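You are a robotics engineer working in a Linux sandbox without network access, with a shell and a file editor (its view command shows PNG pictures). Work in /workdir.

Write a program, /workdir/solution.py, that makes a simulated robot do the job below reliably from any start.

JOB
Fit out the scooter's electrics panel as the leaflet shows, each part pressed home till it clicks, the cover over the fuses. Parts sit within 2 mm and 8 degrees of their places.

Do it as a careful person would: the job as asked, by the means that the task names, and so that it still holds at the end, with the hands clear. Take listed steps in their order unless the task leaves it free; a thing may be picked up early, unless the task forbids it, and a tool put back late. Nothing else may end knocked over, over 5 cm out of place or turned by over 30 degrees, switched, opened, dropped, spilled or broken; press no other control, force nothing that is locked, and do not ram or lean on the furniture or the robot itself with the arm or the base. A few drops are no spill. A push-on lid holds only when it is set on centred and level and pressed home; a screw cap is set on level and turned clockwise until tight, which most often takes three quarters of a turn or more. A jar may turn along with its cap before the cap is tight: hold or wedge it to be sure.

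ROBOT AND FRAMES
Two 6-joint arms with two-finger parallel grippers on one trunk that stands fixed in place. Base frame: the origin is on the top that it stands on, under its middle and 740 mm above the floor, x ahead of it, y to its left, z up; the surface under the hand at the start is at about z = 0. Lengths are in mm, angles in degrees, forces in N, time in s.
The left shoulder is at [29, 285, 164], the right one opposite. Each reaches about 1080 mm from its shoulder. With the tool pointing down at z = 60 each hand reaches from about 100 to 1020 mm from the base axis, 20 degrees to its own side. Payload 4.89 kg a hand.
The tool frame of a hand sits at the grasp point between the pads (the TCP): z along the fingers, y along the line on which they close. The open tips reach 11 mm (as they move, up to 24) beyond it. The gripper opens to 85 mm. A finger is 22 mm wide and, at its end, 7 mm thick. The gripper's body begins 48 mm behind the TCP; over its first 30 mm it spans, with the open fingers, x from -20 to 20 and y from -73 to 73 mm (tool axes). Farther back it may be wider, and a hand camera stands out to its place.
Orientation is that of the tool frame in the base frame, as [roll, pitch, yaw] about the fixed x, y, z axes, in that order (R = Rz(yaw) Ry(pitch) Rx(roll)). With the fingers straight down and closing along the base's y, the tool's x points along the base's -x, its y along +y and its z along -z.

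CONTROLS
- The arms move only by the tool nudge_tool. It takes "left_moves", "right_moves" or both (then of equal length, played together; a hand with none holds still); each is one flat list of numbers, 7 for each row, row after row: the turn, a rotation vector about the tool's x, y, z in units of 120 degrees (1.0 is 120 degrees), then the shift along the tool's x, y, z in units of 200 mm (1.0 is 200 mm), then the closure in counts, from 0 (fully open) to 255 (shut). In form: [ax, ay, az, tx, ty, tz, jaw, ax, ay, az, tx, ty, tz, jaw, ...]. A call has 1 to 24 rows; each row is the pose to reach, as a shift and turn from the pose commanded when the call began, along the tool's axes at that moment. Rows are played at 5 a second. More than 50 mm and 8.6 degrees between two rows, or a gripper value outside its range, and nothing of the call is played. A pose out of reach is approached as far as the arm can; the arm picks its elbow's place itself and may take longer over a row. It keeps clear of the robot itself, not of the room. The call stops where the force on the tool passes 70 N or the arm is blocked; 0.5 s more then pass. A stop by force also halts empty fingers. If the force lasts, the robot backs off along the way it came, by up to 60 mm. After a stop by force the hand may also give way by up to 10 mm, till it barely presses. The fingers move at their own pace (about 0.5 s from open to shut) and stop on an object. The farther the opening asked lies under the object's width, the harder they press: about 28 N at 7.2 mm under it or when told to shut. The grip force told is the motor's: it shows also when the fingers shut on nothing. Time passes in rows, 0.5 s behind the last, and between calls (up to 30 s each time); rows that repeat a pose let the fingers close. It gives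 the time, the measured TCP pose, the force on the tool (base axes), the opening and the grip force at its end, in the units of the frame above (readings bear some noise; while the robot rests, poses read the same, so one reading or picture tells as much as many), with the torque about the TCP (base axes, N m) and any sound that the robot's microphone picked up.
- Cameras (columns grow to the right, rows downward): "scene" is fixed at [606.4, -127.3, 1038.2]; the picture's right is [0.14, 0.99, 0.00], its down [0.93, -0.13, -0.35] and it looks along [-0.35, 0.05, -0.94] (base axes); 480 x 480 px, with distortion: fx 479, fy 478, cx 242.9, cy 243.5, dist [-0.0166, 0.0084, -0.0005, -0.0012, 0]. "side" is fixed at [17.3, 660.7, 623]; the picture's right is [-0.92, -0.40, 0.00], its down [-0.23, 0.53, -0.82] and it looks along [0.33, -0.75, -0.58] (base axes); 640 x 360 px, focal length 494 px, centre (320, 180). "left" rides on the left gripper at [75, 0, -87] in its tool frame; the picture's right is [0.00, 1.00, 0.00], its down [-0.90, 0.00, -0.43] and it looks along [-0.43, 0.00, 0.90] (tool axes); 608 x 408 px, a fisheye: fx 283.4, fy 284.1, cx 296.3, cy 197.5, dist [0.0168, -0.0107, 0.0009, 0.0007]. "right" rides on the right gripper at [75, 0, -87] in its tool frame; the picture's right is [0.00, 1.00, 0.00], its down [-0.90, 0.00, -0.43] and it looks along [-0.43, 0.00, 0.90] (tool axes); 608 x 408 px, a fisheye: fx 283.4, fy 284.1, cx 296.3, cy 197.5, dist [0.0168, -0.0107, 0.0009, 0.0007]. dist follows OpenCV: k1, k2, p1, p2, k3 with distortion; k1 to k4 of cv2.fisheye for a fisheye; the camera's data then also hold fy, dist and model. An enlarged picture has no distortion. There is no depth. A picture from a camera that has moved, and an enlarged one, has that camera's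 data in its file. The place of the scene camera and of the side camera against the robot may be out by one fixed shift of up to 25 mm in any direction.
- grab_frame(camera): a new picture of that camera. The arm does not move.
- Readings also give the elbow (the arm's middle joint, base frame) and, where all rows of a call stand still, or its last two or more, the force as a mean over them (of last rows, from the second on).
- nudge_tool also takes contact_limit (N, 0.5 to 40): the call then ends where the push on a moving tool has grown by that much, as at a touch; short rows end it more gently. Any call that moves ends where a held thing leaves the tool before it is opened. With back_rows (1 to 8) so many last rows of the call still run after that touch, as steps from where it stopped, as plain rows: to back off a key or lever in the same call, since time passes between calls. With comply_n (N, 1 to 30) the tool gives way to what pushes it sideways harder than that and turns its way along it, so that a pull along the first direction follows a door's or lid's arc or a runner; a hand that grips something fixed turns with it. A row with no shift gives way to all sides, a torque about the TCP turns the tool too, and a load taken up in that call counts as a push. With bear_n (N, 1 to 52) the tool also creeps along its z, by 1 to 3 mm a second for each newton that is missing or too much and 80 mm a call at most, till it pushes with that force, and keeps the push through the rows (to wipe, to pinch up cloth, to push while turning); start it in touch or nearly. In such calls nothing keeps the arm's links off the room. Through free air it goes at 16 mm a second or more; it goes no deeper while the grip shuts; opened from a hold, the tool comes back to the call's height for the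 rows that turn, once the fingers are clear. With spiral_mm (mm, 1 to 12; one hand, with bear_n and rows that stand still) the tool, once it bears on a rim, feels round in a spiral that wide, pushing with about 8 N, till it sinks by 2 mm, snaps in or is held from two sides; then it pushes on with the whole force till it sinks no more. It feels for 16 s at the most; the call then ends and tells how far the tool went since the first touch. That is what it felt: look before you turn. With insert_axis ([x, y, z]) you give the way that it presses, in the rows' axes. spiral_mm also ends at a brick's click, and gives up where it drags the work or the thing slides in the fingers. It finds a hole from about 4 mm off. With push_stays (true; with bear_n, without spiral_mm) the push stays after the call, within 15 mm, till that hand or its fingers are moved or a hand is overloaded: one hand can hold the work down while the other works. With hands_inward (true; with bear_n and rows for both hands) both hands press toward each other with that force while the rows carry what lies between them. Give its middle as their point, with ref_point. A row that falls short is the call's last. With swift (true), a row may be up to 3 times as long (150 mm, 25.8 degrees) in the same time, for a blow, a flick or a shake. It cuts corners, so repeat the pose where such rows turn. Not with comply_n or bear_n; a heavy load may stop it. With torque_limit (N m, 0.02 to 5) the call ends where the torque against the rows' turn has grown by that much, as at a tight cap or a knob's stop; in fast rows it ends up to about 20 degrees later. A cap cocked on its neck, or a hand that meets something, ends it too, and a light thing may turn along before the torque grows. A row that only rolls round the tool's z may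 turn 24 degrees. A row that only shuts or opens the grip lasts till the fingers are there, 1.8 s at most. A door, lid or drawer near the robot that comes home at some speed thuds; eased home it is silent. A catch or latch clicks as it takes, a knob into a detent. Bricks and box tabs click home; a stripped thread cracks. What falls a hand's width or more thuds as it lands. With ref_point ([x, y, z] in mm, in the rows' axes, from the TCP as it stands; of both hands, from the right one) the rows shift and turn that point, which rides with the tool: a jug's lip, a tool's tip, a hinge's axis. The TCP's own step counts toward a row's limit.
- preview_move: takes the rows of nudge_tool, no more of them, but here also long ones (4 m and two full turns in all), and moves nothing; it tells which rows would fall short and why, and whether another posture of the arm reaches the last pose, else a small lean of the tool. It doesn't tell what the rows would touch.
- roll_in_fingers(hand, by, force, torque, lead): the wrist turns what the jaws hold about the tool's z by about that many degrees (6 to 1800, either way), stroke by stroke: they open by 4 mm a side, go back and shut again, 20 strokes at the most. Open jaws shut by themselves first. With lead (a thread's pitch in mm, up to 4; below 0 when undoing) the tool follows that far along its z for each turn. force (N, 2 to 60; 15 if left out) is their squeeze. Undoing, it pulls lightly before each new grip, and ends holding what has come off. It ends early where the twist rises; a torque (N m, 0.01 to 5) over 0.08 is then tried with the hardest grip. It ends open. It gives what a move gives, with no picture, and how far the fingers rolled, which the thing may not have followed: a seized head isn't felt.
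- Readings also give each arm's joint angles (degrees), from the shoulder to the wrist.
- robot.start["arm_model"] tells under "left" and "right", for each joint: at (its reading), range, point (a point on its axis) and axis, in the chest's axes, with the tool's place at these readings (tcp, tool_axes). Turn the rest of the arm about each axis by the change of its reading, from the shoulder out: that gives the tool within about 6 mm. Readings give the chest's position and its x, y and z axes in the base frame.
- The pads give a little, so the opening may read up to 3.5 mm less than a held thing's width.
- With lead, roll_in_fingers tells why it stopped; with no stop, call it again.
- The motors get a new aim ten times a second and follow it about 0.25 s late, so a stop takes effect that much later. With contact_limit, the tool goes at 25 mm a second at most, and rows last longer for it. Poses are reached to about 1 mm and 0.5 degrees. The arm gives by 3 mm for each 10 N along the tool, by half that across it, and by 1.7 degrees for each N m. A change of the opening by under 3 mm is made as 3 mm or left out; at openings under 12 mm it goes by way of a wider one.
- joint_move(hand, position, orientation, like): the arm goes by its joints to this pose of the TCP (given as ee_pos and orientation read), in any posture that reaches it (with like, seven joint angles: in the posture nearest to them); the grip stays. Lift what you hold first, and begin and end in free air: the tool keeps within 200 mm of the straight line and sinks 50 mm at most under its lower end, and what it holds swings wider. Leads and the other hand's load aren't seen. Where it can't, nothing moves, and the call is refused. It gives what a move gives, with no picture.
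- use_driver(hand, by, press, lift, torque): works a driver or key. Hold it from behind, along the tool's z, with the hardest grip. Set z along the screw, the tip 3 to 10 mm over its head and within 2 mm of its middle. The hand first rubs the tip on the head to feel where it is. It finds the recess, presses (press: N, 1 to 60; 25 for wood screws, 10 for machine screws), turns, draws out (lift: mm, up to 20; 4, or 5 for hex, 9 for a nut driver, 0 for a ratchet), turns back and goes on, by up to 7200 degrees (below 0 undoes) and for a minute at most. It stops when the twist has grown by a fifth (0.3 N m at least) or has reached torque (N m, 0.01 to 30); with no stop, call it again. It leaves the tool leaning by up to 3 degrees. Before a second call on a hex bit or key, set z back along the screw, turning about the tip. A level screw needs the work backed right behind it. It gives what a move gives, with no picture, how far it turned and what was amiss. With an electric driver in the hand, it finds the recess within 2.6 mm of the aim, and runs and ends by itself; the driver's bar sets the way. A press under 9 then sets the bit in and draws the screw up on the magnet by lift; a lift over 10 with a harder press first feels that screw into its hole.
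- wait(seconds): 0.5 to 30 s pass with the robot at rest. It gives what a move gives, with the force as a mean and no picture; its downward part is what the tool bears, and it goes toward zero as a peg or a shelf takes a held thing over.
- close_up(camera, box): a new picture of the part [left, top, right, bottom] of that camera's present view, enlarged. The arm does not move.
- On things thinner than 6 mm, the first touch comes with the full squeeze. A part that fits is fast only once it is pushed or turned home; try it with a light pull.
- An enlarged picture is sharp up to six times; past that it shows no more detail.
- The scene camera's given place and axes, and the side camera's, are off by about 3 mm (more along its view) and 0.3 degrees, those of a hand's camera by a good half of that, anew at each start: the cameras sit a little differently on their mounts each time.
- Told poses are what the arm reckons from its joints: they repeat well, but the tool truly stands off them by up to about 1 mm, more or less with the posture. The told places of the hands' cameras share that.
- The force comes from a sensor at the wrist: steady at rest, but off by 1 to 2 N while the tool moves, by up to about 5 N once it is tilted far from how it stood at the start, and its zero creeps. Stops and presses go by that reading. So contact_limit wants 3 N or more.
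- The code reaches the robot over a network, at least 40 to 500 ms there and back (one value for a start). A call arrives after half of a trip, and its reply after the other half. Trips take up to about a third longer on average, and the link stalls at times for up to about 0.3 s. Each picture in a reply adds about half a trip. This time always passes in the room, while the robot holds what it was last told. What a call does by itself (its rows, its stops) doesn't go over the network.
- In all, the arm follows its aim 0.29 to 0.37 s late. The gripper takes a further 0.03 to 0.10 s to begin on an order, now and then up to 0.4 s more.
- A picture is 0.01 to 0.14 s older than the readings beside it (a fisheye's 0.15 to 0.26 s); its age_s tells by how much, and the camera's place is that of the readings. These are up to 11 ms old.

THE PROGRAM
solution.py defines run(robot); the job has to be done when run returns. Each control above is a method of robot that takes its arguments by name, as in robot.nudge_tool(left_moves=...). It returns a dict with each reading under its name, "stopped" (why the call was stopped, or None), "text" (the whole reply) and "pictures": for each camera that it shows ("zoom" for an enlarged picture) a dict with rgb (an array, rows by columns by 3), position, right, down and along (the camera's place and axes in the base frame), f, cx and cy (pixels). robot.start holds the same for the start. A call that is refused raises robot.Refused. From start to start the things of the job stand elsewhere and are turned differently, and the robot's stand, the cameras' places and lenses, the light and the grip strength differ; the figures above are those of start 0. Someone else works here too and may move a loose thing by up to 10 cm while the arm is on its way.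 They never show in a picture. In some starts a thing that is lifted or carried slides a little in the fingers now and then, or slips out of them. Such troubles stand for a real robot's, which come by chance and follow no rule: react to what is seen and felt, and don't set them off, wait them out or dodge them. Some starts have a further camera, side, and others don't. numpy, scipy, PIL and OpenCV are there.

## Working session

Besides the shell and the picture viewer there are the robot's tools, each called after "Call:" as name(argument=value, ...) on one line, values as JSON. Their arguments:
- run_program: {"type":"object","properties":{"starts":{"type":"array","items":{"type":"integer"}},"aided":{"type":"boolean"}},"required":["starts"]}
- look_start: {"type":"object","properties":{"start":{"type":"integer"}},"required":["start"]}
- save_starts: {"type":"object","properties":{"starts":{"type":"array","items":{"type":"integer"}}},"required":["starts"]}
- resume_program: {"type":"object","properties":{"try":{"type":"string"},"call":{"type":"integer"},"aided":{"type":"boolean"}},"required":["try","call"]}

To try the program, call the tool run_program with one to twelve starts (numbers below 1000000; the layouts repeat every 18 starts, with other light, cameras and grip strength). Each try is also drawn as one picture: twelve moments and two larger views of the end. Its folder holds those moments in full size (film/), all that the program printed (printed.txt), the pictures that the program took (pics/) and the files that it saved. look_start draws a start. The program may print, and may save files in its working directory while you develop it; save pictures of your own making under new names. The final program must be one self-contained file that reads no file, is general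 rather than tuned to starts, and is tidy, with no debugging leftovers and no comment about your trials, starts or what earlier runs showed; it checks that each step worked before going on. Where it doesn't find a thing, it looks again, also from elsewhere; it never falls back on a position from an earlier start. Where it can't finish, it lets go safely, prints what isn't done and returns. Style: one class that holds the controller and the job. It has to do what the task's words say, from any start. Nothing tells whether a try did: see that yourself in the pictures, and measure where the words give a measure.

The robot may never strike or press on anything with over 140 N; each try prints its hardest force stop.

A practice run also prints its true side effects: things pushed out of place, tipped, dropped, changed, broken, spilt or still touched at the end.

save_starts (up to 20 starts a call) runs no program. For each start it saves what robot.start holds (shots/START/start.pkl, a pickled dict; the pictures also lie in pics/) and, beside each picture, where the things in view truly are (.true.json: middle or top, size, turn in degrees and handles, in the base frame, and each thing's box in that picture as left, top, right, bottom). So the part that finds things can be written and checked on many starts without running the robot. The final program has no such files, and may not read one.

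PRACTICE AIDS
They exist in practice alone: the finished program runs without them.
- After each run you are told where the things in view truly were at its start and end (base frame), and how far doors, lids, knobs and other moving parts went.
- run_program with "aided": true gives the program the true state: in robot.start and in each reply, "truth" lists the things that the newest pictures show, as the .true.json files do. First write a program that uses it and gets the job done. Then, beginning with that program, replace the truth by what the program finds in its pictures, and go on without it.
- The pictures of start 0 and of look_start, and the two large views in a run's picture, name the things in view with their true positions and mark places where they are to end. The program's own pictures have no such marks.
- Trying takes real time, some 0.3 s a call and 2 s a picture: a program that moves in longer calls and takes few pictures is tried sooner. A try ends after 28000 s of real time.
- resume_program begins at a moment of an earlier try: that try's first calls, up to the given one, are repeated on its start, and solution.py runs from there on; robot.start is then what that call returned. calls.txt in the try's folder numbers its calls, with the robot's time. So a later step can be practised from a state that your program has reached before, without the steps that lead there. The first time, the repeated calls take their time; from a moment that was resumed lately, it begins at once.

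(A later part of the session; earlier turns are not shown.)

Call:
run_program(starts=[0,1,2,4])

```text
start 0: the program ran to its end; ended at 1916 s after 943 calls; force stops 0; side effects: none; picture: runs/009_start0/film.png
truly, at the start (base frame, mm): starter relay middle [548.0, 263.0, 14.0], turned -173.0 degrees; lamp relay middle [157.0, -13.0, 14.0], turned 180.0 degrees; flasher relay middle [249.0, 48.0, 15.0], turned 55.0 degrees; ignition unit middle [231.0, -32.0, 15.0], turned 177.0 degrees; voltage regulator middle [396.0, -449.0, 16.0], turned -93.0 degrees; diode pack middle [398.0, 154.0, 8.0], turned -88.0 degrees; orange fuse middle [496.0, -111.0, 3.0], turned 55.0 degrees; red fuse middle [365.0, -276.0, 3.0], turned 134.0 degrees; blue fuse middle [277.0, -494.0, 3.0], turned 93.0 degrees; yellow fuse middle [200.0, -376.0, 3.0], turned 4.0 degrees; green fuse middle [206.0, -272.0, 3.0], turned -154.0 degrees; fuse cover middle [440.0, 220.0, 12.0], turned 167.0 degrees; leaflet middle [636.0, -119.0, 133.0], turned -89.0 degrees; fuse block middle [290.0, -340.0, 6.0], turned -90.0 degrees
truly, at the end (base frame, mm): starter relay middle [548.0, 263.0, 14.0], turned -173.0 degrees; lamp relay middle [405.0, -30.0, 42.0], turned 180.0 degrees; flasher relay middle [405.0, -85.0, 44.0], turned 180.0 degrees; ignition unit middle [405.0, -155.0, 39.0], turned 90.0 degrees; voltage regulator middle [330.0, -162.0, 40.0], turned -90.0 degrees; diode pack middle [324.0, -105.0, 38.0], turned 90.0 degrees; orange fuse middle [530.0, -84.0, 3.0], turned 35.0 degrees; red fuse middle [325.0, 1.0, 35.0], turned 89.0 degrees; blue fuse middle [325.0, -23.0, 35.0], turned -90.0 degrees; yellow fuse middle [200.0, -376.0, 3.0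], turned 4.0 degrees; green fuse middle [325.0, -71.0, 34.0], turned -90.0 degrees; fuse cover middle [325.0, -23.0, 36.0], turned 90.0 degrees
starter relay: it is not to be seen
starter relay: it is not to be seen
starter relay: there is no clear way
starter relay: there is no clear way
starter relay: there is no clear way
starter relay: there is no clear way
starter relay: the fingers did not shut on it
starter relay: there is no clear way
flasher relay: it is not where it was
diode pack: it does not click home
diode pack: it does not click home
yellow fuse: there is no clear way
yellow fuse: there is no clear way
yellow fuse: there is no clear way
yellow fuse: there is no clear way
yellow fuse: there is no clear way
yellow fuse: there is no clear way
yellow fuse: there is no clear way
yellow fuse: there is no clear way
orange fuse: the fingers did not shut on it
orange fuse: the fingers did not shut on it
orange fuse: the fingers cannot get at it
orange fuse: the fingers cannot get at it
orange fuse: the fingers cannot get at it
orange fuse: the fingers cannot get at it
orange fuse: the fingers cannot get at it
orange fuse: the fingers cannot get at it
Not done: the starter relay is not fitted.
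Not done: the yellow fuse is not fitted.
Not done: the orange fuse is not fitted.

start 1: the program ran to its end; ended at 1042 s after 507 calls; force stops 0; side effects: none; picture: runs/009_start1/film.png
truly, at the start (base frame, mm): starter relay middle [392.0, 184.0, 14.0], turned -174.0 degrees; lamp relay middle [518.0, -30.0, 14.0], turned 115.0 degrees; flasher relay middle [305.0, 218.0, 15.0], turned 18.0 degrees; ignition unit middle [571.0, -422.0, 15.0], turned -109.0 degrees; voltage regulator middle [486.0, -131.0, 16.0], turned 58.0 degrees; diode pack middle [332.0, 138.0, 8.0], turned 61.0 degrees; orange fuse middle [388.0, -275.0, 3.0], turned -146.0 degrees; red fuse middle [474.0, -257.0, 3.0], turned -55.0 degrees; blue fuse middle [194.0, -301.0, 3.0], turned -13.0 degrees; yellow fuse middle [458.0, -302.0, 3.0], turned 54.0 degrees; green fuse middle [409.0, -487.0, 3.0], turned 161.0 degrees; fuse cover middle [500.0, 203.0, 12.0], turned -120.0 degrees; leaflet middle [668.0, 7.0, 133.0], turned -92.0 degrees; fuse block middle [290.0, -340.0, 6.0], turned -90.0 degrees
truly, at the end (base frame, mm): starter relay middle [405.0, 25.0, 42.0], turned 180.0 degrees; lamp relay middle [405.0, -30.0, 42.0], turned -179.0 degrees; flasher relay middle [305.0, 218.0, 15.0], turned 18.0 degrees; ignition unit middle [405.0, -155.0, 39.0], turned -90.0 degrees; voltage regulator middle [330.0, -162.0, 40.0], turned -90.0 degrees; diode pack middle [326.0, -106.0, 39.0], turned 89.0 degrees; orange fuse middle [325.0, 25.0, 34.0], turned 91.0 degrees; red fuse middle [325.0, 1.0, 35.0], turned 91.0 degrees; blue fuse middle [325.0, -23.0, 33.0], turned 90.0 degrees; yellow fuse middle [325.0, -47.0, 34.0], turned 91.0 degrees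; green fuse middle [325.0, -71.0, 34.0], turned -90.0 degrees; fuse cover middle [325.0, -23.0, 36.0], turned 90.0 degrees
starter relay: it is not where it was
starter relay: it lies otherwise than it seemed
lamp relay: it lies otherwise than it seemed
flasher relay: it is not where it was
flasher relay: it is not where it was
flasher relay: it is not where it was
flasher relay: it is not where it was
flasher relay: it is not where it was
flasher relay: it is not where it was
flasher relay: it is not where it was
flasher relay: it is not where it was
green fuse: it does not click home
blue fuse: the fingers did not shut on it
blue fuse: the fingers did not shut on it
blue fuse: the fingers did not shut on it
Not done: the flasher relay is not fitted.

start 2: the program ran to its end; ended at 930 s after 499 calls; force stops 0; side effects: fuse cover is still touched; picture: runs/009_start2/film.png
truly, at the start (base frame, mm): starter relay middle [504.0, 233.0, 14.0], turned -5.0 degrees; lamp relay middle [438.0, 449.0, 14.0], turned 92.0 degrees; flasher relay middle [222.0, 332.0, 15.0], turned -135.0 degrees; ignition unit middle [500.0, 79.0, 15.0], turned 159.0 degrees; voltage regulator middle [416.0, -105.0, 16.0], turned -87.0 degrees; diode pack middle [443.0, 345.0, 8.0], turned 102.0 degrees; orange fuse middle [474.0, -230.0, 3.0], turned -42.0 degrees; red fuse middle [418.0, -215.0, 3.0], turned 92.0 degrees; blue fuse middle [134.0, -99.0, 3.0], turned 116.0 degrees; yellow fuse middle [204.0, -13.0, 3.0], turned -4.0 degrees; green fuse middle [518.0, 14.0, 3.0], turned -112.0 degrees; fuse cover middle [543.0, 377.0, 12.0], turned 178.0 degrees; leaflet middle [663.0, 110.0, 133.0], turned -94.0 degrees; fuse block middle [290.0,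 -140.0, 6.0], turned -90.0 degrees
truly, at the end (base frame, mm): starter relay middle [405.0, 224.0, 43.0], turned -90.0 degrees; lamp relay middle [405.0, 170.0, 42.0], turned -91.0 degrees; flasher relay middle [222.0, 332.0, 15.0], turned -135.0 degrees; ignition unit middle [405.0, 45.0, 39.0], turned 90.0 degrees; voltage regulator middle [330.0, 38.0, 40.0], turned -90.0 degrees; diode pack middle [195.0, 101.0, 8.0], turned 90.0 degrees; orange fuse middle [451.0, -228.0, 3.0], turned -90.0 degrees; red fuse middle [325.0, 201.0, 34.0], turned -90.0 degrees; blue fuse middle [134.0, -99.0, 3.0], turned 116.0 degrees; yellow fuse middle [325.0, 153.0, 35.0], turned 90.0 degrees; green fuse middle [325.0, 129.0, 34.0], turned -90.0 degrees; fuse cover middle [543.0, 377.0, 87.0], turned 178.0 degrees; leaflet middle [663.0, 110.0, 133.0], turned -94.0 degrees
lamp relay: it lies otherwise than it seemed
flasher relay: it is not where it was
flasher relay: it is not where it was
flasher relay: it is not where it was
flasher relay: it is not where it was
flasher relay: it is not where it was
flasher relay: it is not where it was
flasher relay: it is not where it was
flasher relay: it is not where it was
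voltage regulator: it has left the fingers
diode pack: it does not click home
diode pack: it does not click home
diode pack: it does not click home
diode pack: it does not click home
blue fuse: there is no clear way
blue fuse: there is no clear way
blue fuse: there is no clear way
blue fuse: there is no clear way
blue fuse: there is no clear way
blue fuse: there is no clear way
blue fuse: there is no clear way
blue fuse: there is no clear way
orange fuse: there is no clear way
orange fuse: there is no clear way
orange fuse: there is no clear way
orange fuse: there is no clear way
orange fuse: there is no clear way
orange fuse: there is no clear way
orange fuse: there is no clear way
orange fuse: there is no clear way
fuse cover: there is no clear way
fuse cover: there is no clear way
fuse cover: there is no clear way
fuse cover: there is no clear way
fuse cover: there is no clear way
fuse cover: there is no clear way
fuse cover: there is no clear way
CRASH Traceback (most recent call last):
  File "solution.py", line 1471, in run
    try: _run(robot)
         ~~~~^^^^^^^
  File "solution.py", line 1387, in run
    PanelJob(robot).run()
    ~~~~~~~~~~~~~~~~~~~^^
  File "solution.py", line 1380, in run
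    self.travel(hand, PARK[hand])
    ~~~~~~~~~~~^^^^^^^^^^^^^^^^^^
  File "solution.py", line 904, in travel
    self.follow(hand, self.route(hand, goal))
                      ~~~~~~~~~~^^^^^^^^^^^^
  File "solution.py", line 977, in route
    raise Setback("there is no clear way")
<run_path>.Setback: there is no clear way

start 4: the program ran to its end; ended at 1192 s after 612 calls; force stops 1, the hardest at 70 N; side effects: green fuse on the floor; fuse cover is still touched; picture: runs/009_start4/film.png
truly, at the start (base frame, mm): starter relay middle [392.0, 267.0, 14.0], turned -158.0 degrees; lamp relay middle [140.0, 290.0, 14.0], turned 161.0 degrees; flasher relay middle [469.0, 215.0, 15.0], turned -80.0 degrees; ignition unit middle [338.0, -253.0, 15.0], turned -95.0 degrees; voltage regulator middle [177.0, -84.0, 16.0], turned 115.0 degrees; diode pack middle [168.0, 63.0, 8.0], turned -122.0 degrees; orange fuse middle [107.0, 124.0, 3.0], turned 43.0 degrees; red fuse middle [492.0, -247.0, 3.0], turned 22.0 degrees; blue fuse middle [499.0, -329.0, 3.0], turned 120.0 degrees; yellow fuse middle [465.0, -13.0, 3.0], turned -28.0 degrees; green fuse middle [96.0, -241.0, 3.0], turned 151.0 degrees; fuse cover middle [452.0, 369.0, 12.0], turned 125.0 degrees; leaflet middle [615.0, 139.0, 133.0], turned -91.0 degrees; fuse block middle [240.0, -240.0, 6.0], turned -90.0 degrees
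truly, at the end (base frame, mm): starter relay middle [355.0, 125.0, 42.0], turned -180.0 degrees; lamp relay middle [355.0, 70.0, 42.0], turned -180.0 degrees; flasher relay middle [350.0, 301.0, 20.0], turned 142.0 degrees; ignition unit middle [355.0, -55.0, 39.0], turned 90.0 degrees; voltage regulator middle [280.0, -62.0, 40.0], turned 90.0 degrees; diode pack middle [276.0, -5.0, 38.0], turned 90.0 degrees; orange fuse middle [350.0, -220.0, 3.0], turned 90.0 degrees; red fuse middle [492.0, -247.0, 3.0], turned 22.0 degrees; blue fuse middle [275.0, 77.0, 33.0], turned 90.0 degrees; yellow fuse middle [275.0, 53.0, 33.0], turned -90.0 degrees; fuse cover middle [351.0, 299.0, 479.0], turned 0.0 degrees
starter relay: it lies otherwise than it seemed
lamp relay: it lies otherwise than it seemed
flasher relay: it does not click home
flasher relay: it lies otherwise than it seemed
flasher relay: it does not click home
flasher relay: it does not click home
flasher relay: it does not click home
green fuse: the fingers did not shut on it
green fuse: the fingers did not shut on it
green fuse: it is not to be seen
green fuse: there is no clear way
green fuse: there is no clear way
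green fuse: there is no clear way
green fuse: there is no clear way
green fuse: there is no clear way
red fuse: there is no clear way
red fuse: there is no clear way
red fuse: there is no clear way
red fuse: there is no clear way
red fuse: there is no clear way
red fuse: there is no clear way
red fuse: there is no clear way
red fuse: there is no clear way
orange fuse: there is no clear way
orange fuse: there is no clear way
orange fuse: there is no clear way
orange fuse: there is no clear way
orange fuse: there is no clear way
orange fuse: there is no clear way
orange fuse: there is no clear way
fuse cover: it has left the fingers
fuse cover: the left arm did not get through: it fell short
fuse cover: it does not click home
fuse cover: there is no place to lay it down
fuse cover: there is no place to lay it down
fuse cover: there is no place to lay it down
fuse cover: there is no place to lay it down
Not done: the flasher relay is not fitted.
Not done: the green fuse is not fitted.
Not done: the red fuse is not fitted.
Not done: the orange fuse is not fitted.
Not done: the fuse cover is not fitted.
```

```bash
cd /workdir; grep -v "^\[[0-9 ]*\]      " runs/009_start0/log.txt | sed 's/np.float64//g; s/array//g' | cut -c1-190 | head -60
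```

```text
[5 9] mount left [ 0.3   1.18 -0.19]
[11 21] mount right [ 2.56  0.33 -2.82]
[16 24] identify True [441.86 232.28] 59 [('fuse cover', (0.94)), ('voltage regulator', (0.51))] (([439.63, 218.64,  -0.  ]), (1.0), (0.97))
[17 24] identify True [242.93  56.93] 21 [('flasher relay', (0.72)), ('voltage regulator', (0.54))] (([260.15,  63.98,  15.  ]), (-0.0), (1.0))
[18 24] identify True [395.67 163.  ] 15 [('diode pack', (0.82)), ('flasher relay', (0.55))] (([411.53, 153.73,   8.  ]), (-0.0), (1.0))
[19 24] identify True [151.  -9.] 23 [('lamp relay', (0.83))] (([138.02, -12.26,  14.  ]), (0.0), (1.0))
[20 24] identify True [222. -25.] 37 [('ignition unit', (0.75))] (([230.03, -31.59,  -0.  ]), (1.0), (1.0))
[21 24] identify True [ 207.   -271.18] 11 [('green fuse', (0.95))] (([ 196.13, -275.96,    2.6 ]), (-0.0), (1.0))
[22 24] identify True [ 366. -279.] 10 [('red fuse', (0.92))] (([ 356.77, -268.53,    2.6 ]), (-0.0), (1.0))
[23 24] identify True [ 494.64 -114.09] 10 [('orange fuse', (0.88))] (([ 500.74, -103.48,    2.6 ]), (-0.0), (1.0))
[26 44] identify True [ 397. -457.] 31 [('voltage regulator', (0.81)), ('starter relay', (0.42))] (([ 395.24, -448.95,   -0.  ]), (1.0), (1.0))
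[27 44] identify True [ 194. -376.] 10 [('yellow fuse', (0.91))] (([ 208.71, -374.34,    2.6 ]), (0.0), (1.0))
[28 44] identify True [ 275. -498.] 10 [('blue fuse', (0.9))] (([ 275.42, -483.71,    2.6 ]), (-0.0), (1.0))
[34 60] identify False [230. 624.] 212 [('fuse cover', (0.3)), ('starter relay', (0.29))] (([261.78, 578.34,  16.5 ]), (-0.0), (1.0))
[35 60] identify False [524. 610.] 24 [('flasher relay', (0.14)), ('voltage regulator', (0.14))] (([512.79, 619.01,  15.  ]), (-0.0), (1.0))
[35 60] panel [359.53 -71.02  -0.  ] -0.32 block [ 289.32 -339.82] leaf [ 621.48 -117.92  130.24] edges [543. 681. 699.] missing ['starter relay']
[38 70] identify False [229. 624.] 211 [('starter relay', (0.31)), ('fuse cover', (0.27))] (([221.21, 587.16,  -0.  ]), (1.0), (1.0))
[39 70] identify False [525. 609.] 23 [('flasher relay', (0.14)), ('starter relay', (0.13))] (([512.71, 618.96,  15.  ]), (-0.0), (1.0))
[43 82] identify False [226. 627.] 208 [('voltage regulator', (0.17)), ('fuse cover', (0.14))] (([202.37, 616.43,  23.  ]), (-0.0), (1.0))
[44 82] identify False [463. 646.] 72 [('red fuse', (0.0))] (([443.91, 602.91,   2.6 ]), (0.0), 0.0)
[65 125] identify False [277. 621.] 52 [('starter relay', (0.4)), ('voltage regulator', (0.37))] (([286.96, 583.78,  -0.  ]), (1.0), (1.0))
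[66 125] identify False [469. 625.] 74 [('red fuse', (0.1))] (([469.67, 577.4 ,   2.6 ]), (0.0), (1.0))
[67 125] identify False [380. 621.] 37 [('red fuse', (0.13))] (([374.87, 598.43,   9.55]), (0.0), (1.0))
[71 136] identify False [226. 600.] 204 [('voltage regulator', (0.14)), ('flasher relay', (0.13))] (([239.72, 589.44,  22.  ]), (-0.0), (1.0))
[72 136] identify False [514. 634.] 20 [('fuse cover', (0.27)), ('starter relay', (0.16))] (([513.3 , 621.74,   0.  ]), (1.0), (0.37))
[73 136] identify False [482. 647.] 23 [('fuse cover', (0.05)), ('voltage regulator', (-0.01))] (([487.44, 637.2 ,  -0.  ]), (1.0), (0.51))
[74 136] identify False [510.   651.11] 28 [('red fuse', (-0.03))] (([493.67, 632.32,  -0.  ]), (1.0), (1.0))
[79 154] identify False [279.  52.] 20 [('blue fuse', (0.14))] (([290.02,  34.51,   0.  ]), (1.0), (0.21))
[84 162] identify False [173. 627.] 154 [('fuse cover', (0.47)), ('starter relay', (0.46))] (([159.91, 579.44,  16.5 ]), (0.0), (1.0))
[85 162] identify False [433. 606.] 48 [('starter relay', (0.29)), ('fuse cover', (0.27))] (([387.15, 590.89,  -0.  ]), (1.0), (0.7))
[86 162] identify False [276. -50.] 22 [('blue fuse', (0.3))] (([293.95, -32.87,  -0.  ]), (1.0), (0.35))
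[87 162] identify False [456. 595.] 24 [('red fuse', (0.14))] (([447.43, 598.78,   2.6 ]), (-0.0), (1.0))
[88 162] identify False [424. 609.] 17 [('red fuse', (0.16))] (([409.86, 619.83,   2.6 ]), (-0.0), (0.36))
[108 211] identify False [388.   628.19] 67 [('voltage regulator', (0.5)), ('starter relay', (0.45))] (([414.35, 599.04,   0.  ]), (1.0), (1.0))
[109 211] identify False [511.75 604.01] 24 [('voltage regulator', (0.13)), ('starter relay', (0.11))] (([492.32, 592.06,  22.  ]), (-0.0), (1.0))
[110 211] identify False [525.   635.11] 35 [('red fuse', (-0.02))] (([523.27, 602.81,   0.  ]), (1.0), (1.0))
[110 211] !! starter relay: it is not to be seen
[114 224] identify False [276.31 626.  ] 257 [('starter relay', (0.47)), ('voltage regulator', (0.45))] (([308.52, 607.75,   0.  ]), (1.0), (1.0))
[115 224] identify False [477. 610.] 60 [('red fuse', (0.15))] (([473.49, 582.32,   0.  ]), (1.0), (1.0))
[116 224] identify False [517. 667.] 15 [('red fuse', (-0.03))] (([525.41, 653.98,   2.6 ]), (-0.0), (1.0))
[117 224] identify False [422. 659.] 11 [('red fuse', (-0.09))] (([413.8 , 672.39,   9.55]), (-0.0), (1.0))
[122 239] identify False [230. 625.] 212 [('fuse cover', (0.29)), ('starter relay', (0.27))] (([218.76, 635.84,   0.  ]), (1.0), (1.0))
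[123 239] identify False [525.   608.83] 23 [('flasher relay', (0.15)), ('voltage regulator', (0.14))] (([512.93, 618.93,  15.02]), (-0.0), (1.0))
[127 251] identify False [245.89 611.65] 211 [('voltage regulator', (0.16)), ('starter relay', (0.01))] (([219.59, 594.02,   0.  ]), (1.0), (1.0))
[128 251] identify False [480. 636.] 61 [('red fuse', (0.0))] (([475.4 , 605.67,   2.6 ]), (0.0), 0.0)
[149 294] identify False [207.94 621.  ] 190 [('fuse cover', (0.22)), ('voltage regulator', (0.19))] (([241.75, 631.41,  16.5 ]), (0.0), (1.0))
[158 312] identify False [206. 625.] 163 [('starter relay', (0.32)), ('fuse cover', (0.24))] (([183.5 , 586.99,  -0.  ]), (1.0), (1.0))
[159 312] identify False [437. 601.] 17 [('starter relay', (0.0)), ('voltage regulator', (-0.01))] (([407.45, 592.43,  14.  ]), (0.0), (1.0))
[160 312] identify False [522. 593.] 12 [('flasher relay', (0.19)), ('starter relay', (0.15))] (([506.02, 569.39,  -0.  ]), (1.0), (1.0))
[161 312] identify False [489. 627.] 59 [('red fuse', (0.03))] (([446.12, 617.93,  -0.  ]), (1.0), (1.0))
[162 312] identify False [426. 652.] 18 [('red fuse', (0.09))] (([427.9 , 671.22,   2.6 ]), (0.0), (1.0))
[163 312] identify False [426. 602.] 18 [('red fuse', (0.01))] (([427.67, 598.45,   2.6 ]), (0.0), (1.0))
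[167 329] identify False [277. 626.] 258 [('voltage regulator', (0.47)), ('starter relay', (0.42))] (([243.99, 619.86,  -0.  ]), (1.0), (1.0))
[168 329] identify False [451. 616.] 86 [('red fuse', (0.16))] (([425.28, 582.05,   0.  ]), (1.0), (1.0))
[180 357] identify False [385. 619.] 72 [('fuse cover', (0.45)), ('voltage regulator', (0.36))] (([381.2 , 591.65,  16.5 ]), (0.0), (1.0))
[181 357] identify False [525.   620.89] 37 [('red fuse', (0.33))] (([511.15, 588.58,   2.6 ]), (0.0), (1.0))
[190 379] identify False [340.73 609.64] 177 [('fuse cover', (0.24)), ('starter relay', (0.12))] (([325.69, 636.99,   0.  ]), (1.0), (1.0))
[190 379] !! starter relay: it is not to be seen
[194 388] identify False [277. 626.] 258 [('voltage regulator', (0.48)), ('starter relay', (0.44))] (([252.33, 619.4 ,  -0.  ]), (1.0), (1.0))
[195 388] identify False [451. 616.] 86 [('red fuse', (0.18))] (([424.94, 582.33,   0.  ]), (1.0), (1.0))
```

```bash
cd /workdir && ls && wc -l src/*.py debug.py && cat src/a_geometry.py
```

```text
__pycache__
ba.py
build.sh
cams2.pkl
debug.py
dev.py
e1.py
e2.py
e3.py
e4.py
lib0.py
m0.py
m1.py
mont.py
o1.txt
o2.txt
pg.py
pics
poses_0.pkl
poses_9.pkl
runs
shots
solution.py
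src
src_old1
start0
t1.py
t10.py
t11.py
t12.py
t13.py
t14.py
t15.py
t16.py
t17.py
t2.py
t3.py
t4.py
t5.py
t6.py
t7.py
t8.py
t9.py
v
  319 src/a_geometry.py
   41 src/b_camera.py
  176 src/c_fit.py
  198 src/d_plan.py
   81 src/e_grasp.py
  255 src/f_job.py
  199 src/g_look.py
  118 src/h_work.py
   86 debug.py
 1473 total
"""Fits out the scooter's electrics panel. Lengths are in mm, angles in degrees, poses are 4x4 matrices."""
import functools
import itertools
from types import SimpleNamespace as Record

import cv2
import numpy as np
from scipy.spatial.transform import Rotation

# ---------------------------------------------------------------- poses


def shift(x=0.0, y=0.0, z=0.0):
    pose = np.eye(4)
    pose[:3, 3] = x, y, z
    return pose


def turn(axis, degrees):
    i, j = {"x": (1, 2), "y": (2, 0), "z": (0, 1)}[axis]
    c, s = np.cos(np.radians(degrees)), np.sin(np.radians(degrees))
    pose = np.eye(4)
    pose[i, i], pose[i, j], pose[j, i], pose[j, j] = c, -s, s, c
    return pose


def pose_of(rotation, position=(0, 0, 0)):
    pose = np.eye(4)
    pose[:3, :3], pose[:3, 3] = np.asarray(rotation)[:3, :3], position
    return pose


def inverse(pose):
    return pose_of(pose[:3, :3].T, -pose[:3, :3].T @ pose[:3, 3])


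def apply(pose, points):
    return np.asarray(points, float) @ pose[:3, :3].T + pose[:3, 3]


def rotation_vector(pose):
    return Rotation.from_matrix(pose[:3, :3]).as_rotvec(degrees=True)


def spin(vector):
    return pose_of(Rotation.from_rotvec(vector, degrees=True).as_matrix())


def about(point, motion):
    """The turn `motion`, made round `point`."""
    return shift(*point) @ motion @ shift(*-np.asarray(point, float))


def apart(a, b):
    """Distance and angle between two poses."""
    cosine = (np.trace(a[:3, :3].T @ b[:3, :3]) - 1) / 2
    return np.linalg.norm(a[:3, 3] - b[:3, 3]), np.degrees(np.arccos(np.clip(cosine, -1, 1)))


def between(a, b, share):
    pose = a @ spin(rotation_vector(inverse(a) @ b) * share)
    pose[:3, 3] = a[:3, 3] + share * (b[:3, 3] - a[:3, 3])
    return pose


def unit(vectors):
    vectors = np.asarray(vectors, float)
    return vectors / (np.linalg.norm(vectors, axis=-1, keepdims=True) + 1e-12)


def bearing(vector):
    return np.degrees(np.arctan2(vector[1], vector[0]))


def wrapped(degrees, period=360.0):
    return (degrees + period / 2) % period - period / 2


# ---------------------------------------------------------------- the things

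CORNERS = np.array(list(itertools.product((-1, 1), repeat=3)))


def box(size, bottom=0.0, x=0.0, y=0.0, radius=0.0, colour=None, round=False, hollow=False):
    """An upright box (or cylinder) with rounded edges, in the frame of the thing that it belongs to."""
    half = np.array(size, float) / 2
    return Record(centre=np.array([x, y, bottom + half[2]]), half=half, radius=radius, colour=colour, round=round,
                  hollow=hollow)


def plugged(body, plug, seat, ways, fins=()):
    return Record(kind="unit", solids=[body, box((*plug, 8.5), radius=0.8, colour="black"), *fins], socket=plug,
                  seat=seat, ways=ways)


def fuse(colour, y):
    blades = [box((5.1, 0.8, 6.5), x=x) for x in (-4.6, 4.6)]
    return Record(kind="fuse", solids=[box((19.1, 5.2, 13), 6.5, radius=0.7, colour=colour), *blades],
                  socket=(19.1, 5.2), seat=(-35, y), ways=2)


# The parts in the leaflet's order. A part's frame lies under its middle and has the panel's axes once it is fitted;
# `seat` is its place on the panel and `ways` tells in how many turns it fits there.
PARTS = {
    "starter relay": plugged(box((28, 28, 28), 8.5, radius=1.7, colour="black"), (20, 20), (45, 95), 4),
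    "lamp relay": plugged(box((28, 28, 28), 8.5, radius=1.7, colour="purple"), (20, 20), (45, 40), 4),
    "flasher relay": plugged(box((30, 30, 32), 8.5, radius=1.2, colour="metal", round=True), (18, 18), (45, -15), 4),
    "voltage regulator": plugged(box((46, 44, 12), 8.5, radius=1.0, colour="grey"), (28, 28), (-30, -92), 2,
                                 [box((46, 2.4, 11), 19.7, y=y, radius=0.3) for y in np.linspace(-20.7, 20.7, 6)]),
    "ignition unit": plugged(box((40, 56, 22), 8.5, radius=1.9, colour="teal"), (24, 40), (45, -85), 2),
    "diode pack": plugged(box((16, 22, 20), 8.5, radius=1.6, colour="white"), (10, 16), (-35, -35), 2),
    "green fuse": fuse("green", -1),
    "yellow fuse": fuse("yellow", 23),
    "blue fuse": fuse("blue", 47),
    "red fuse": fuse("red", 71),
    "orange fuse": fuse("orange", 95),
    "fuse cover": Record(kind="cover", solids=[box((33, 115, 24), radius=0.8, colour="black")], socket=None,
                         seat=(-35, 47), ways=2),
}
LETTERING = box((18, 54, 0), 24)
PANEL_TOP, SOCKET_DEPTH = 24.6, 8.0
SOCKETS = [box((part.socket[0] + 6.8, part.socket[1] + 6.8, SOCKET_DEPTH), PANEL_TOP, *part.seat, hollow=True)
           for part in PARTS.values() if part.socket]
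LABELS = [box((9, 18, 0), PANEL_TOP + 0.2, -66, part.seat[1], colour=part.solids[0].colour)
          for part in PARTS.values() if part.kind == "fuse"]
PINS = [box((4.1, 1.3, 0), PANEL_TOP + 0.3, *np.add(part.seat, np.multiply(part.socket, quarter)))
        for part in PARTS.values() if part.kind == "unit" for quarter in itertools.product((-0.25, 0.25), repeat=2)]
PANEL = [box((146, 254, PANEL_TOP), radius=2.6), *SOCKETS, *LABELS, *PINS]
PANEL_FITTINGS = [box((118, 300, 10)), box((80, 40, 24), x=35, y=145)]
BLOCK = [box((44, 160, 4.8), radius=0.5, colour="brown")] + [box((29.8, 15.6, 6.2), 4.8, y=32.1 * k) for k in range(-2, 3)]
SHEET = box((2, 420, 303))
SHEET_LEAN = turn("y", 29.2)


def placed(pose, solids):
    """Obstacles (pose of the middle, half size, radius) for solids of a thing at `pose`."""
    return [(pose @ shift(*solid.centre), solid.half, 0.0) for solid in solids]


def hull_of(part):
    """A part's body with its fins, and its plug or blades."""
    body, (_, top) = part.solids[0], bounds(part.solids)
    bottom = body.centre[2] - body.half[2]
    return [box((*2 * body.half[:2], top[2] - bottom), bottom), *part.solids[1:3 if part.kind == "fuse" else 2]]


def leaflet_obstacles(pose):
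    """`pose` lies in the middle of the sheet's lower edge, with x pointing away from its reader."""
    return [(pose @ SHEET_LEAN @ shift(5, 0, 152), np.array([8.0, 220, 156]), 0.0),
            (pose @ shift(140, 0, 70), np.array([55.0, 220, 70]), 0.0)]


TABLE = [(shift(400, 0, -50), np.array([1000.0, 1000, 50]), 0.2)]
POST = [(shift(0, 0, 10), np.array([0.0, 0, 20]), 50.0), (shift(-15, 0, 87), np.array([90.0, 27, 11]), 0.0),
        (shift(0, 0, 90) @ turn("y", -13) @ shift(0, 0, 400), np.array([0.0, 0, 400]), 22.0)]


def bounds(solids, pose=np.eye(4)):
    """The least and the greatest coordinates of a thing."""
    centres = apply(pose, [solid.centre for solid in solids])
    half = np.array([solid.half for solid in solids]) @ np.abs(pose[:3, :3].T)
    return (centres - half).min(axis=0), (centres + half).max(axis=0)


def grown(obstacles, margin):
    return [(pose, half, radius + margin) for pose, half, radius in obstacles]


def stacked(obstacles):
    poses, half, radius = (np.array(column) for column in zip(*obstacles))
    return Record(poses=poses, half=half, radius=radius)


def ball_gaps(balls, stack):
    """The distance of each of the stacked obstacles from each of the balls (rows of x, y, z, radius)."""
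    over = np.abs((balls[:, :3] - stack.poses[:, None, :3, 3]) @ stack.poses[:, :3, :3]) - stack.half[:, None]
    gaps = np.linalg.norm(np.maximum(over, 0), axis=2) + np.minimum(over.max(axis=2), 0)
    return gaps - balls[:, 3] - stack.radius[:, None]


def box_gaps(pose, solids, stack):
    """The gap from each of the stacked obstacles to the nearest solid of a thing.

    It is taken along the best separating axis, or from the solids' corners where the obstacle is round.
    """
    local = inverse(pose) @ stack.poses
    theirs = local[:, :3, :3].transpose(0, 2, 1)
    ours = np.broadcast_to(np.eye(3), theirs.shape)
    axes = unit(np.hstack([ours, theirs, np.cross(ours[:, :, None], theirs[:, None]).reshape(-1, 9, 3) + 1e-6]))
    centres, half = np.array([solid.centre for solid in solids]), np.array([solid.half for solid in solids])
    gaps = (np.abs(axes @ (local[:, :3, 3:] - centres.T)) - np.abs(axes) @ half.T
            - np.abs(axes @ local[:, :3, :3]) @ stack.half[:, :, None]).max(axis=1).min(axis=1) - stack.radius
    blunt = stack.radius > 25
    if blunt.any():
        corners = apply(pose, (centres[:, None] + half[:, None] * CORNERS).reshape(-1, 3))
        round_ones = Record(poses=stack.poses[blunt], half=stack.half[blunt], radius=stack.radius[blunt])
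        gaps[blunt] = ball_gaps(np.pad(corners, ((0, 0), (0, 1))), round_ones).min(axis=1)
    return gaps


def lattice(solid, spacing):
    """Points on the surface of a solid's box."""
    axes = [np.linspace(-half, half, int(np.ceil(2 * half / spacing)) + 1) for half in solid.half]
    points = np.array(list(itertools.product(*axes)))
    return points[(np.abs(points) > solid.half - 1e-6).any(axis=1)] + solid.centre


# ---------------------------------------------------------------- the arms

SIDE = {"left": 1, "right": -1}
DOWN = pose_of(np.diag([-1.0, 1.0, -1.0]))
CAMERA = np.array([75.0, 0.0, -87.0])
UPPER_ARM, FOREARM, WRIST_ASIDE, WRIST_AHEAD, HAND = 425.0, 392.0, 134.0, 100.0, 242.0
PAD_WIDTH, PAD_THICKNESS, PAD_LENGTH, OPEN = 22.0, 6.6, 37.5, 85.0


def tip_reach(opening):
    """How far the finger tips lie beyond the TCP."""
    return np.sqrt(57.5 ** 2 - (opening / 2 - 5.65) ** 2) - 33.0


def finger_solids(opening):
    """Boxes round the pads, their holders and the links, in the tool frame."""
    tip, solids = tip_reach(opening), []
    for side in (-1, 1):
        inner = side * opening / 2
        solids += [box((PAD_WIDTH, PAD_THICKNESS, PAD_LENGTH), tip - PAD_LENGTH, y=inner + side * PAD_THICKNESS / 2),
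                   box((15, 7, 36), tip - 42.5, y=inner + side * 10),
                   box((30, 34, 22), tip - 61, y=inner + side * 17)]
    return solids


def hand_blinds(tool, opening):
    """What a hand hides from its own camera."""
    return placed(tool, finger_solids(opening) + [box((40, 146, 45), -93)])


@functools.cache
def finger_sweep(width, slack):
    """The room that the fingers take from a hold on `width` till they are `slack` wider."""
    return finger_solids(width) + finger_solids(width + slack)


def hand_balls(tool, opening):
    """Balls that cover the hand behind its fingers, with its camera."""
    reach = 46 + opening / 8
    balls = [(0, y, z, 20) for y in np.linspace(-reach, reach, 7) for z in (-62, -80)]
    balls += [(0, 0, z, 39) for z in np.arange(-112, -245, -22)] + [(0, 0, -HAND - 25, 45)]
    balls += [(81, y, -99, 20) for y in (-5, 5)] + [(52, 0, -116, 12)]
    balls = np.array(balls + [(-43, y, z, 16) for y in (-6, 6) for z in (-91, -108)], float)
    return np.column_stack([apply(tool, balls[:, :3]), balls[:, 3]])


def arm_frames(arm, joints):
    """The frames of shoulder, elbow, wrist and tool for six joint angles."""
    side = arm.side
    shoulder = shift(*arm.shoulder) @ turn("z", -side * joints[0]) @ turn("y", joints[1])
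    elbow = shoulder @ shift(z=UPPER_ARM) @ turn("y", joints[2])
    wrist = elbow @ shift(z=FOREARM) @ turn("y", -joints[3])
    tool = (wrist @ shift(WRIST_AHEAD, -side * WRIST_ASIDE) @ turn("x", side * (joints[4] - 90))
            @ turn("z", side * joints[5]) @ DOWN @ shift(z=HAND))
    return shoulder, elbow, wrist, tool


def arm_joints(arm, tool, spare=5.0):
    """The elbow-up joint angles that reach a tool pose, or None."""
    centre = apply(tool, [0, 0, -HAND]) - arm.shoulder
    radius = np.hypot(*centre[:2])
    if radius < WRIST_ASIDE + 40:
        return None
    heading = bearing(centre) + arm.side * np.degrees(np.arcsin(WRIST_ASIDE / radius))
    rest = turn("z", -heading) @ tool @ DOWN
    pitch = np.degrees(np.arctan2(rest[0, 2], rest[2, 2]))
    roll = -np.degrees(np.arcsin(np.clip(rest[1, 2], -1, 1)))
    twist = np.degrees(np.arctan2(rest[1, 0], rest[1, 1]))
    ahead = np.sqrt(radius ** 2 - WRIST_ASIDE ** 2) - WRIST_AHEAD * np.cos(np.radians(pitch))
    up = centre[2] + WRIST_AHEAD * np.sin(np.radians(pitch))
    cosine = (ahead ** 2 + up ** 2 - UPPER_ARM ** 2 - FOREARM ** 2) / (2 * UPPER_ARM * FOREARM)
    if abs(cosine) > 0.93:
        return None
    bend = np.arccos(cosine)
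    lean = np.degrees(np.arctan2(ahead, up) - np.arctan2(FOREARM * np.sin(bend), UPPER_ARM + FOREARM * cosine))
    joints = np.array([-arm.side * heading, lean, np.degrees(bend), lean + np.degrees(bend) - pitch,
                       90 + arm.side * roll, arm.side * twist])
    if (joints < arm.limits[:, 0] + spare).any() or (joints > arm.limits[:, 1] - spare).any():
        return None
    return joints


def arm_balls(arm, joints):
    """Balls that cover the forearm and the wrist."""
    _, elbow, wrist, _ = arm_frames(arm, joints)
    aside = -arm.side
    forearm = apply(elbow, [(0, aside * 7, z) for z in np.linspace(0, FOREARM, 9)])
    housings = apply(wrist, [(0, aside * y, 0) for y in (-20, 30, 80, 134)]
                     + [(x, aside * WRIST_ASIDE, 0) for x in (-25, 50, 100)])
    return np.column_stack([np.vstack([forearm, housings]), [62] + [45] * 15])


def trunk_obstacles(arm, joints):
    """The base, shoulder and upper arm."""
    shoulder = arm_frames(arm, joints)[0]
    return [(shift(*arm.shoulder) @ shift(z=-85), np.array([0.0, 0, 80]), 72.0),
            (shoulder @ shift(y=-arm.side * 75), np.array([0.0, 85, 0]), 62.0),
            (shoulder @ shift(0, -arm.side * 138, UPPER_ARM / 2), np.array([0.0, 0, UPPER_ARM / 2]), 56.0)]


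def limb_obstacles(arm, joints):
    """The forearm, wrist and hand."""
    _, elbow, wrist, tool = arm_frames(arm, joints)
    return [(elbow @ shift(z=FOREARM / 2), np.array([0.0, 0, FOREARM / 2]), 60.0),
            (wrist @ shift(40, -arm.side * 60), np.array([60.0, 75, 0]), 50.0),
            (tool @ shift(20, 0, -130), np.array([50.0, 40, 120]), 35.0)]


def arm_of(start, hand):
    model = start["arm_model"][hand]
    return Record(side=SIDE[hand], shoulder=np.add(model["point"][0], start["chest position"]),
                  limits=np.delete(np.array(model["range"], float), 2, axis=0))
```

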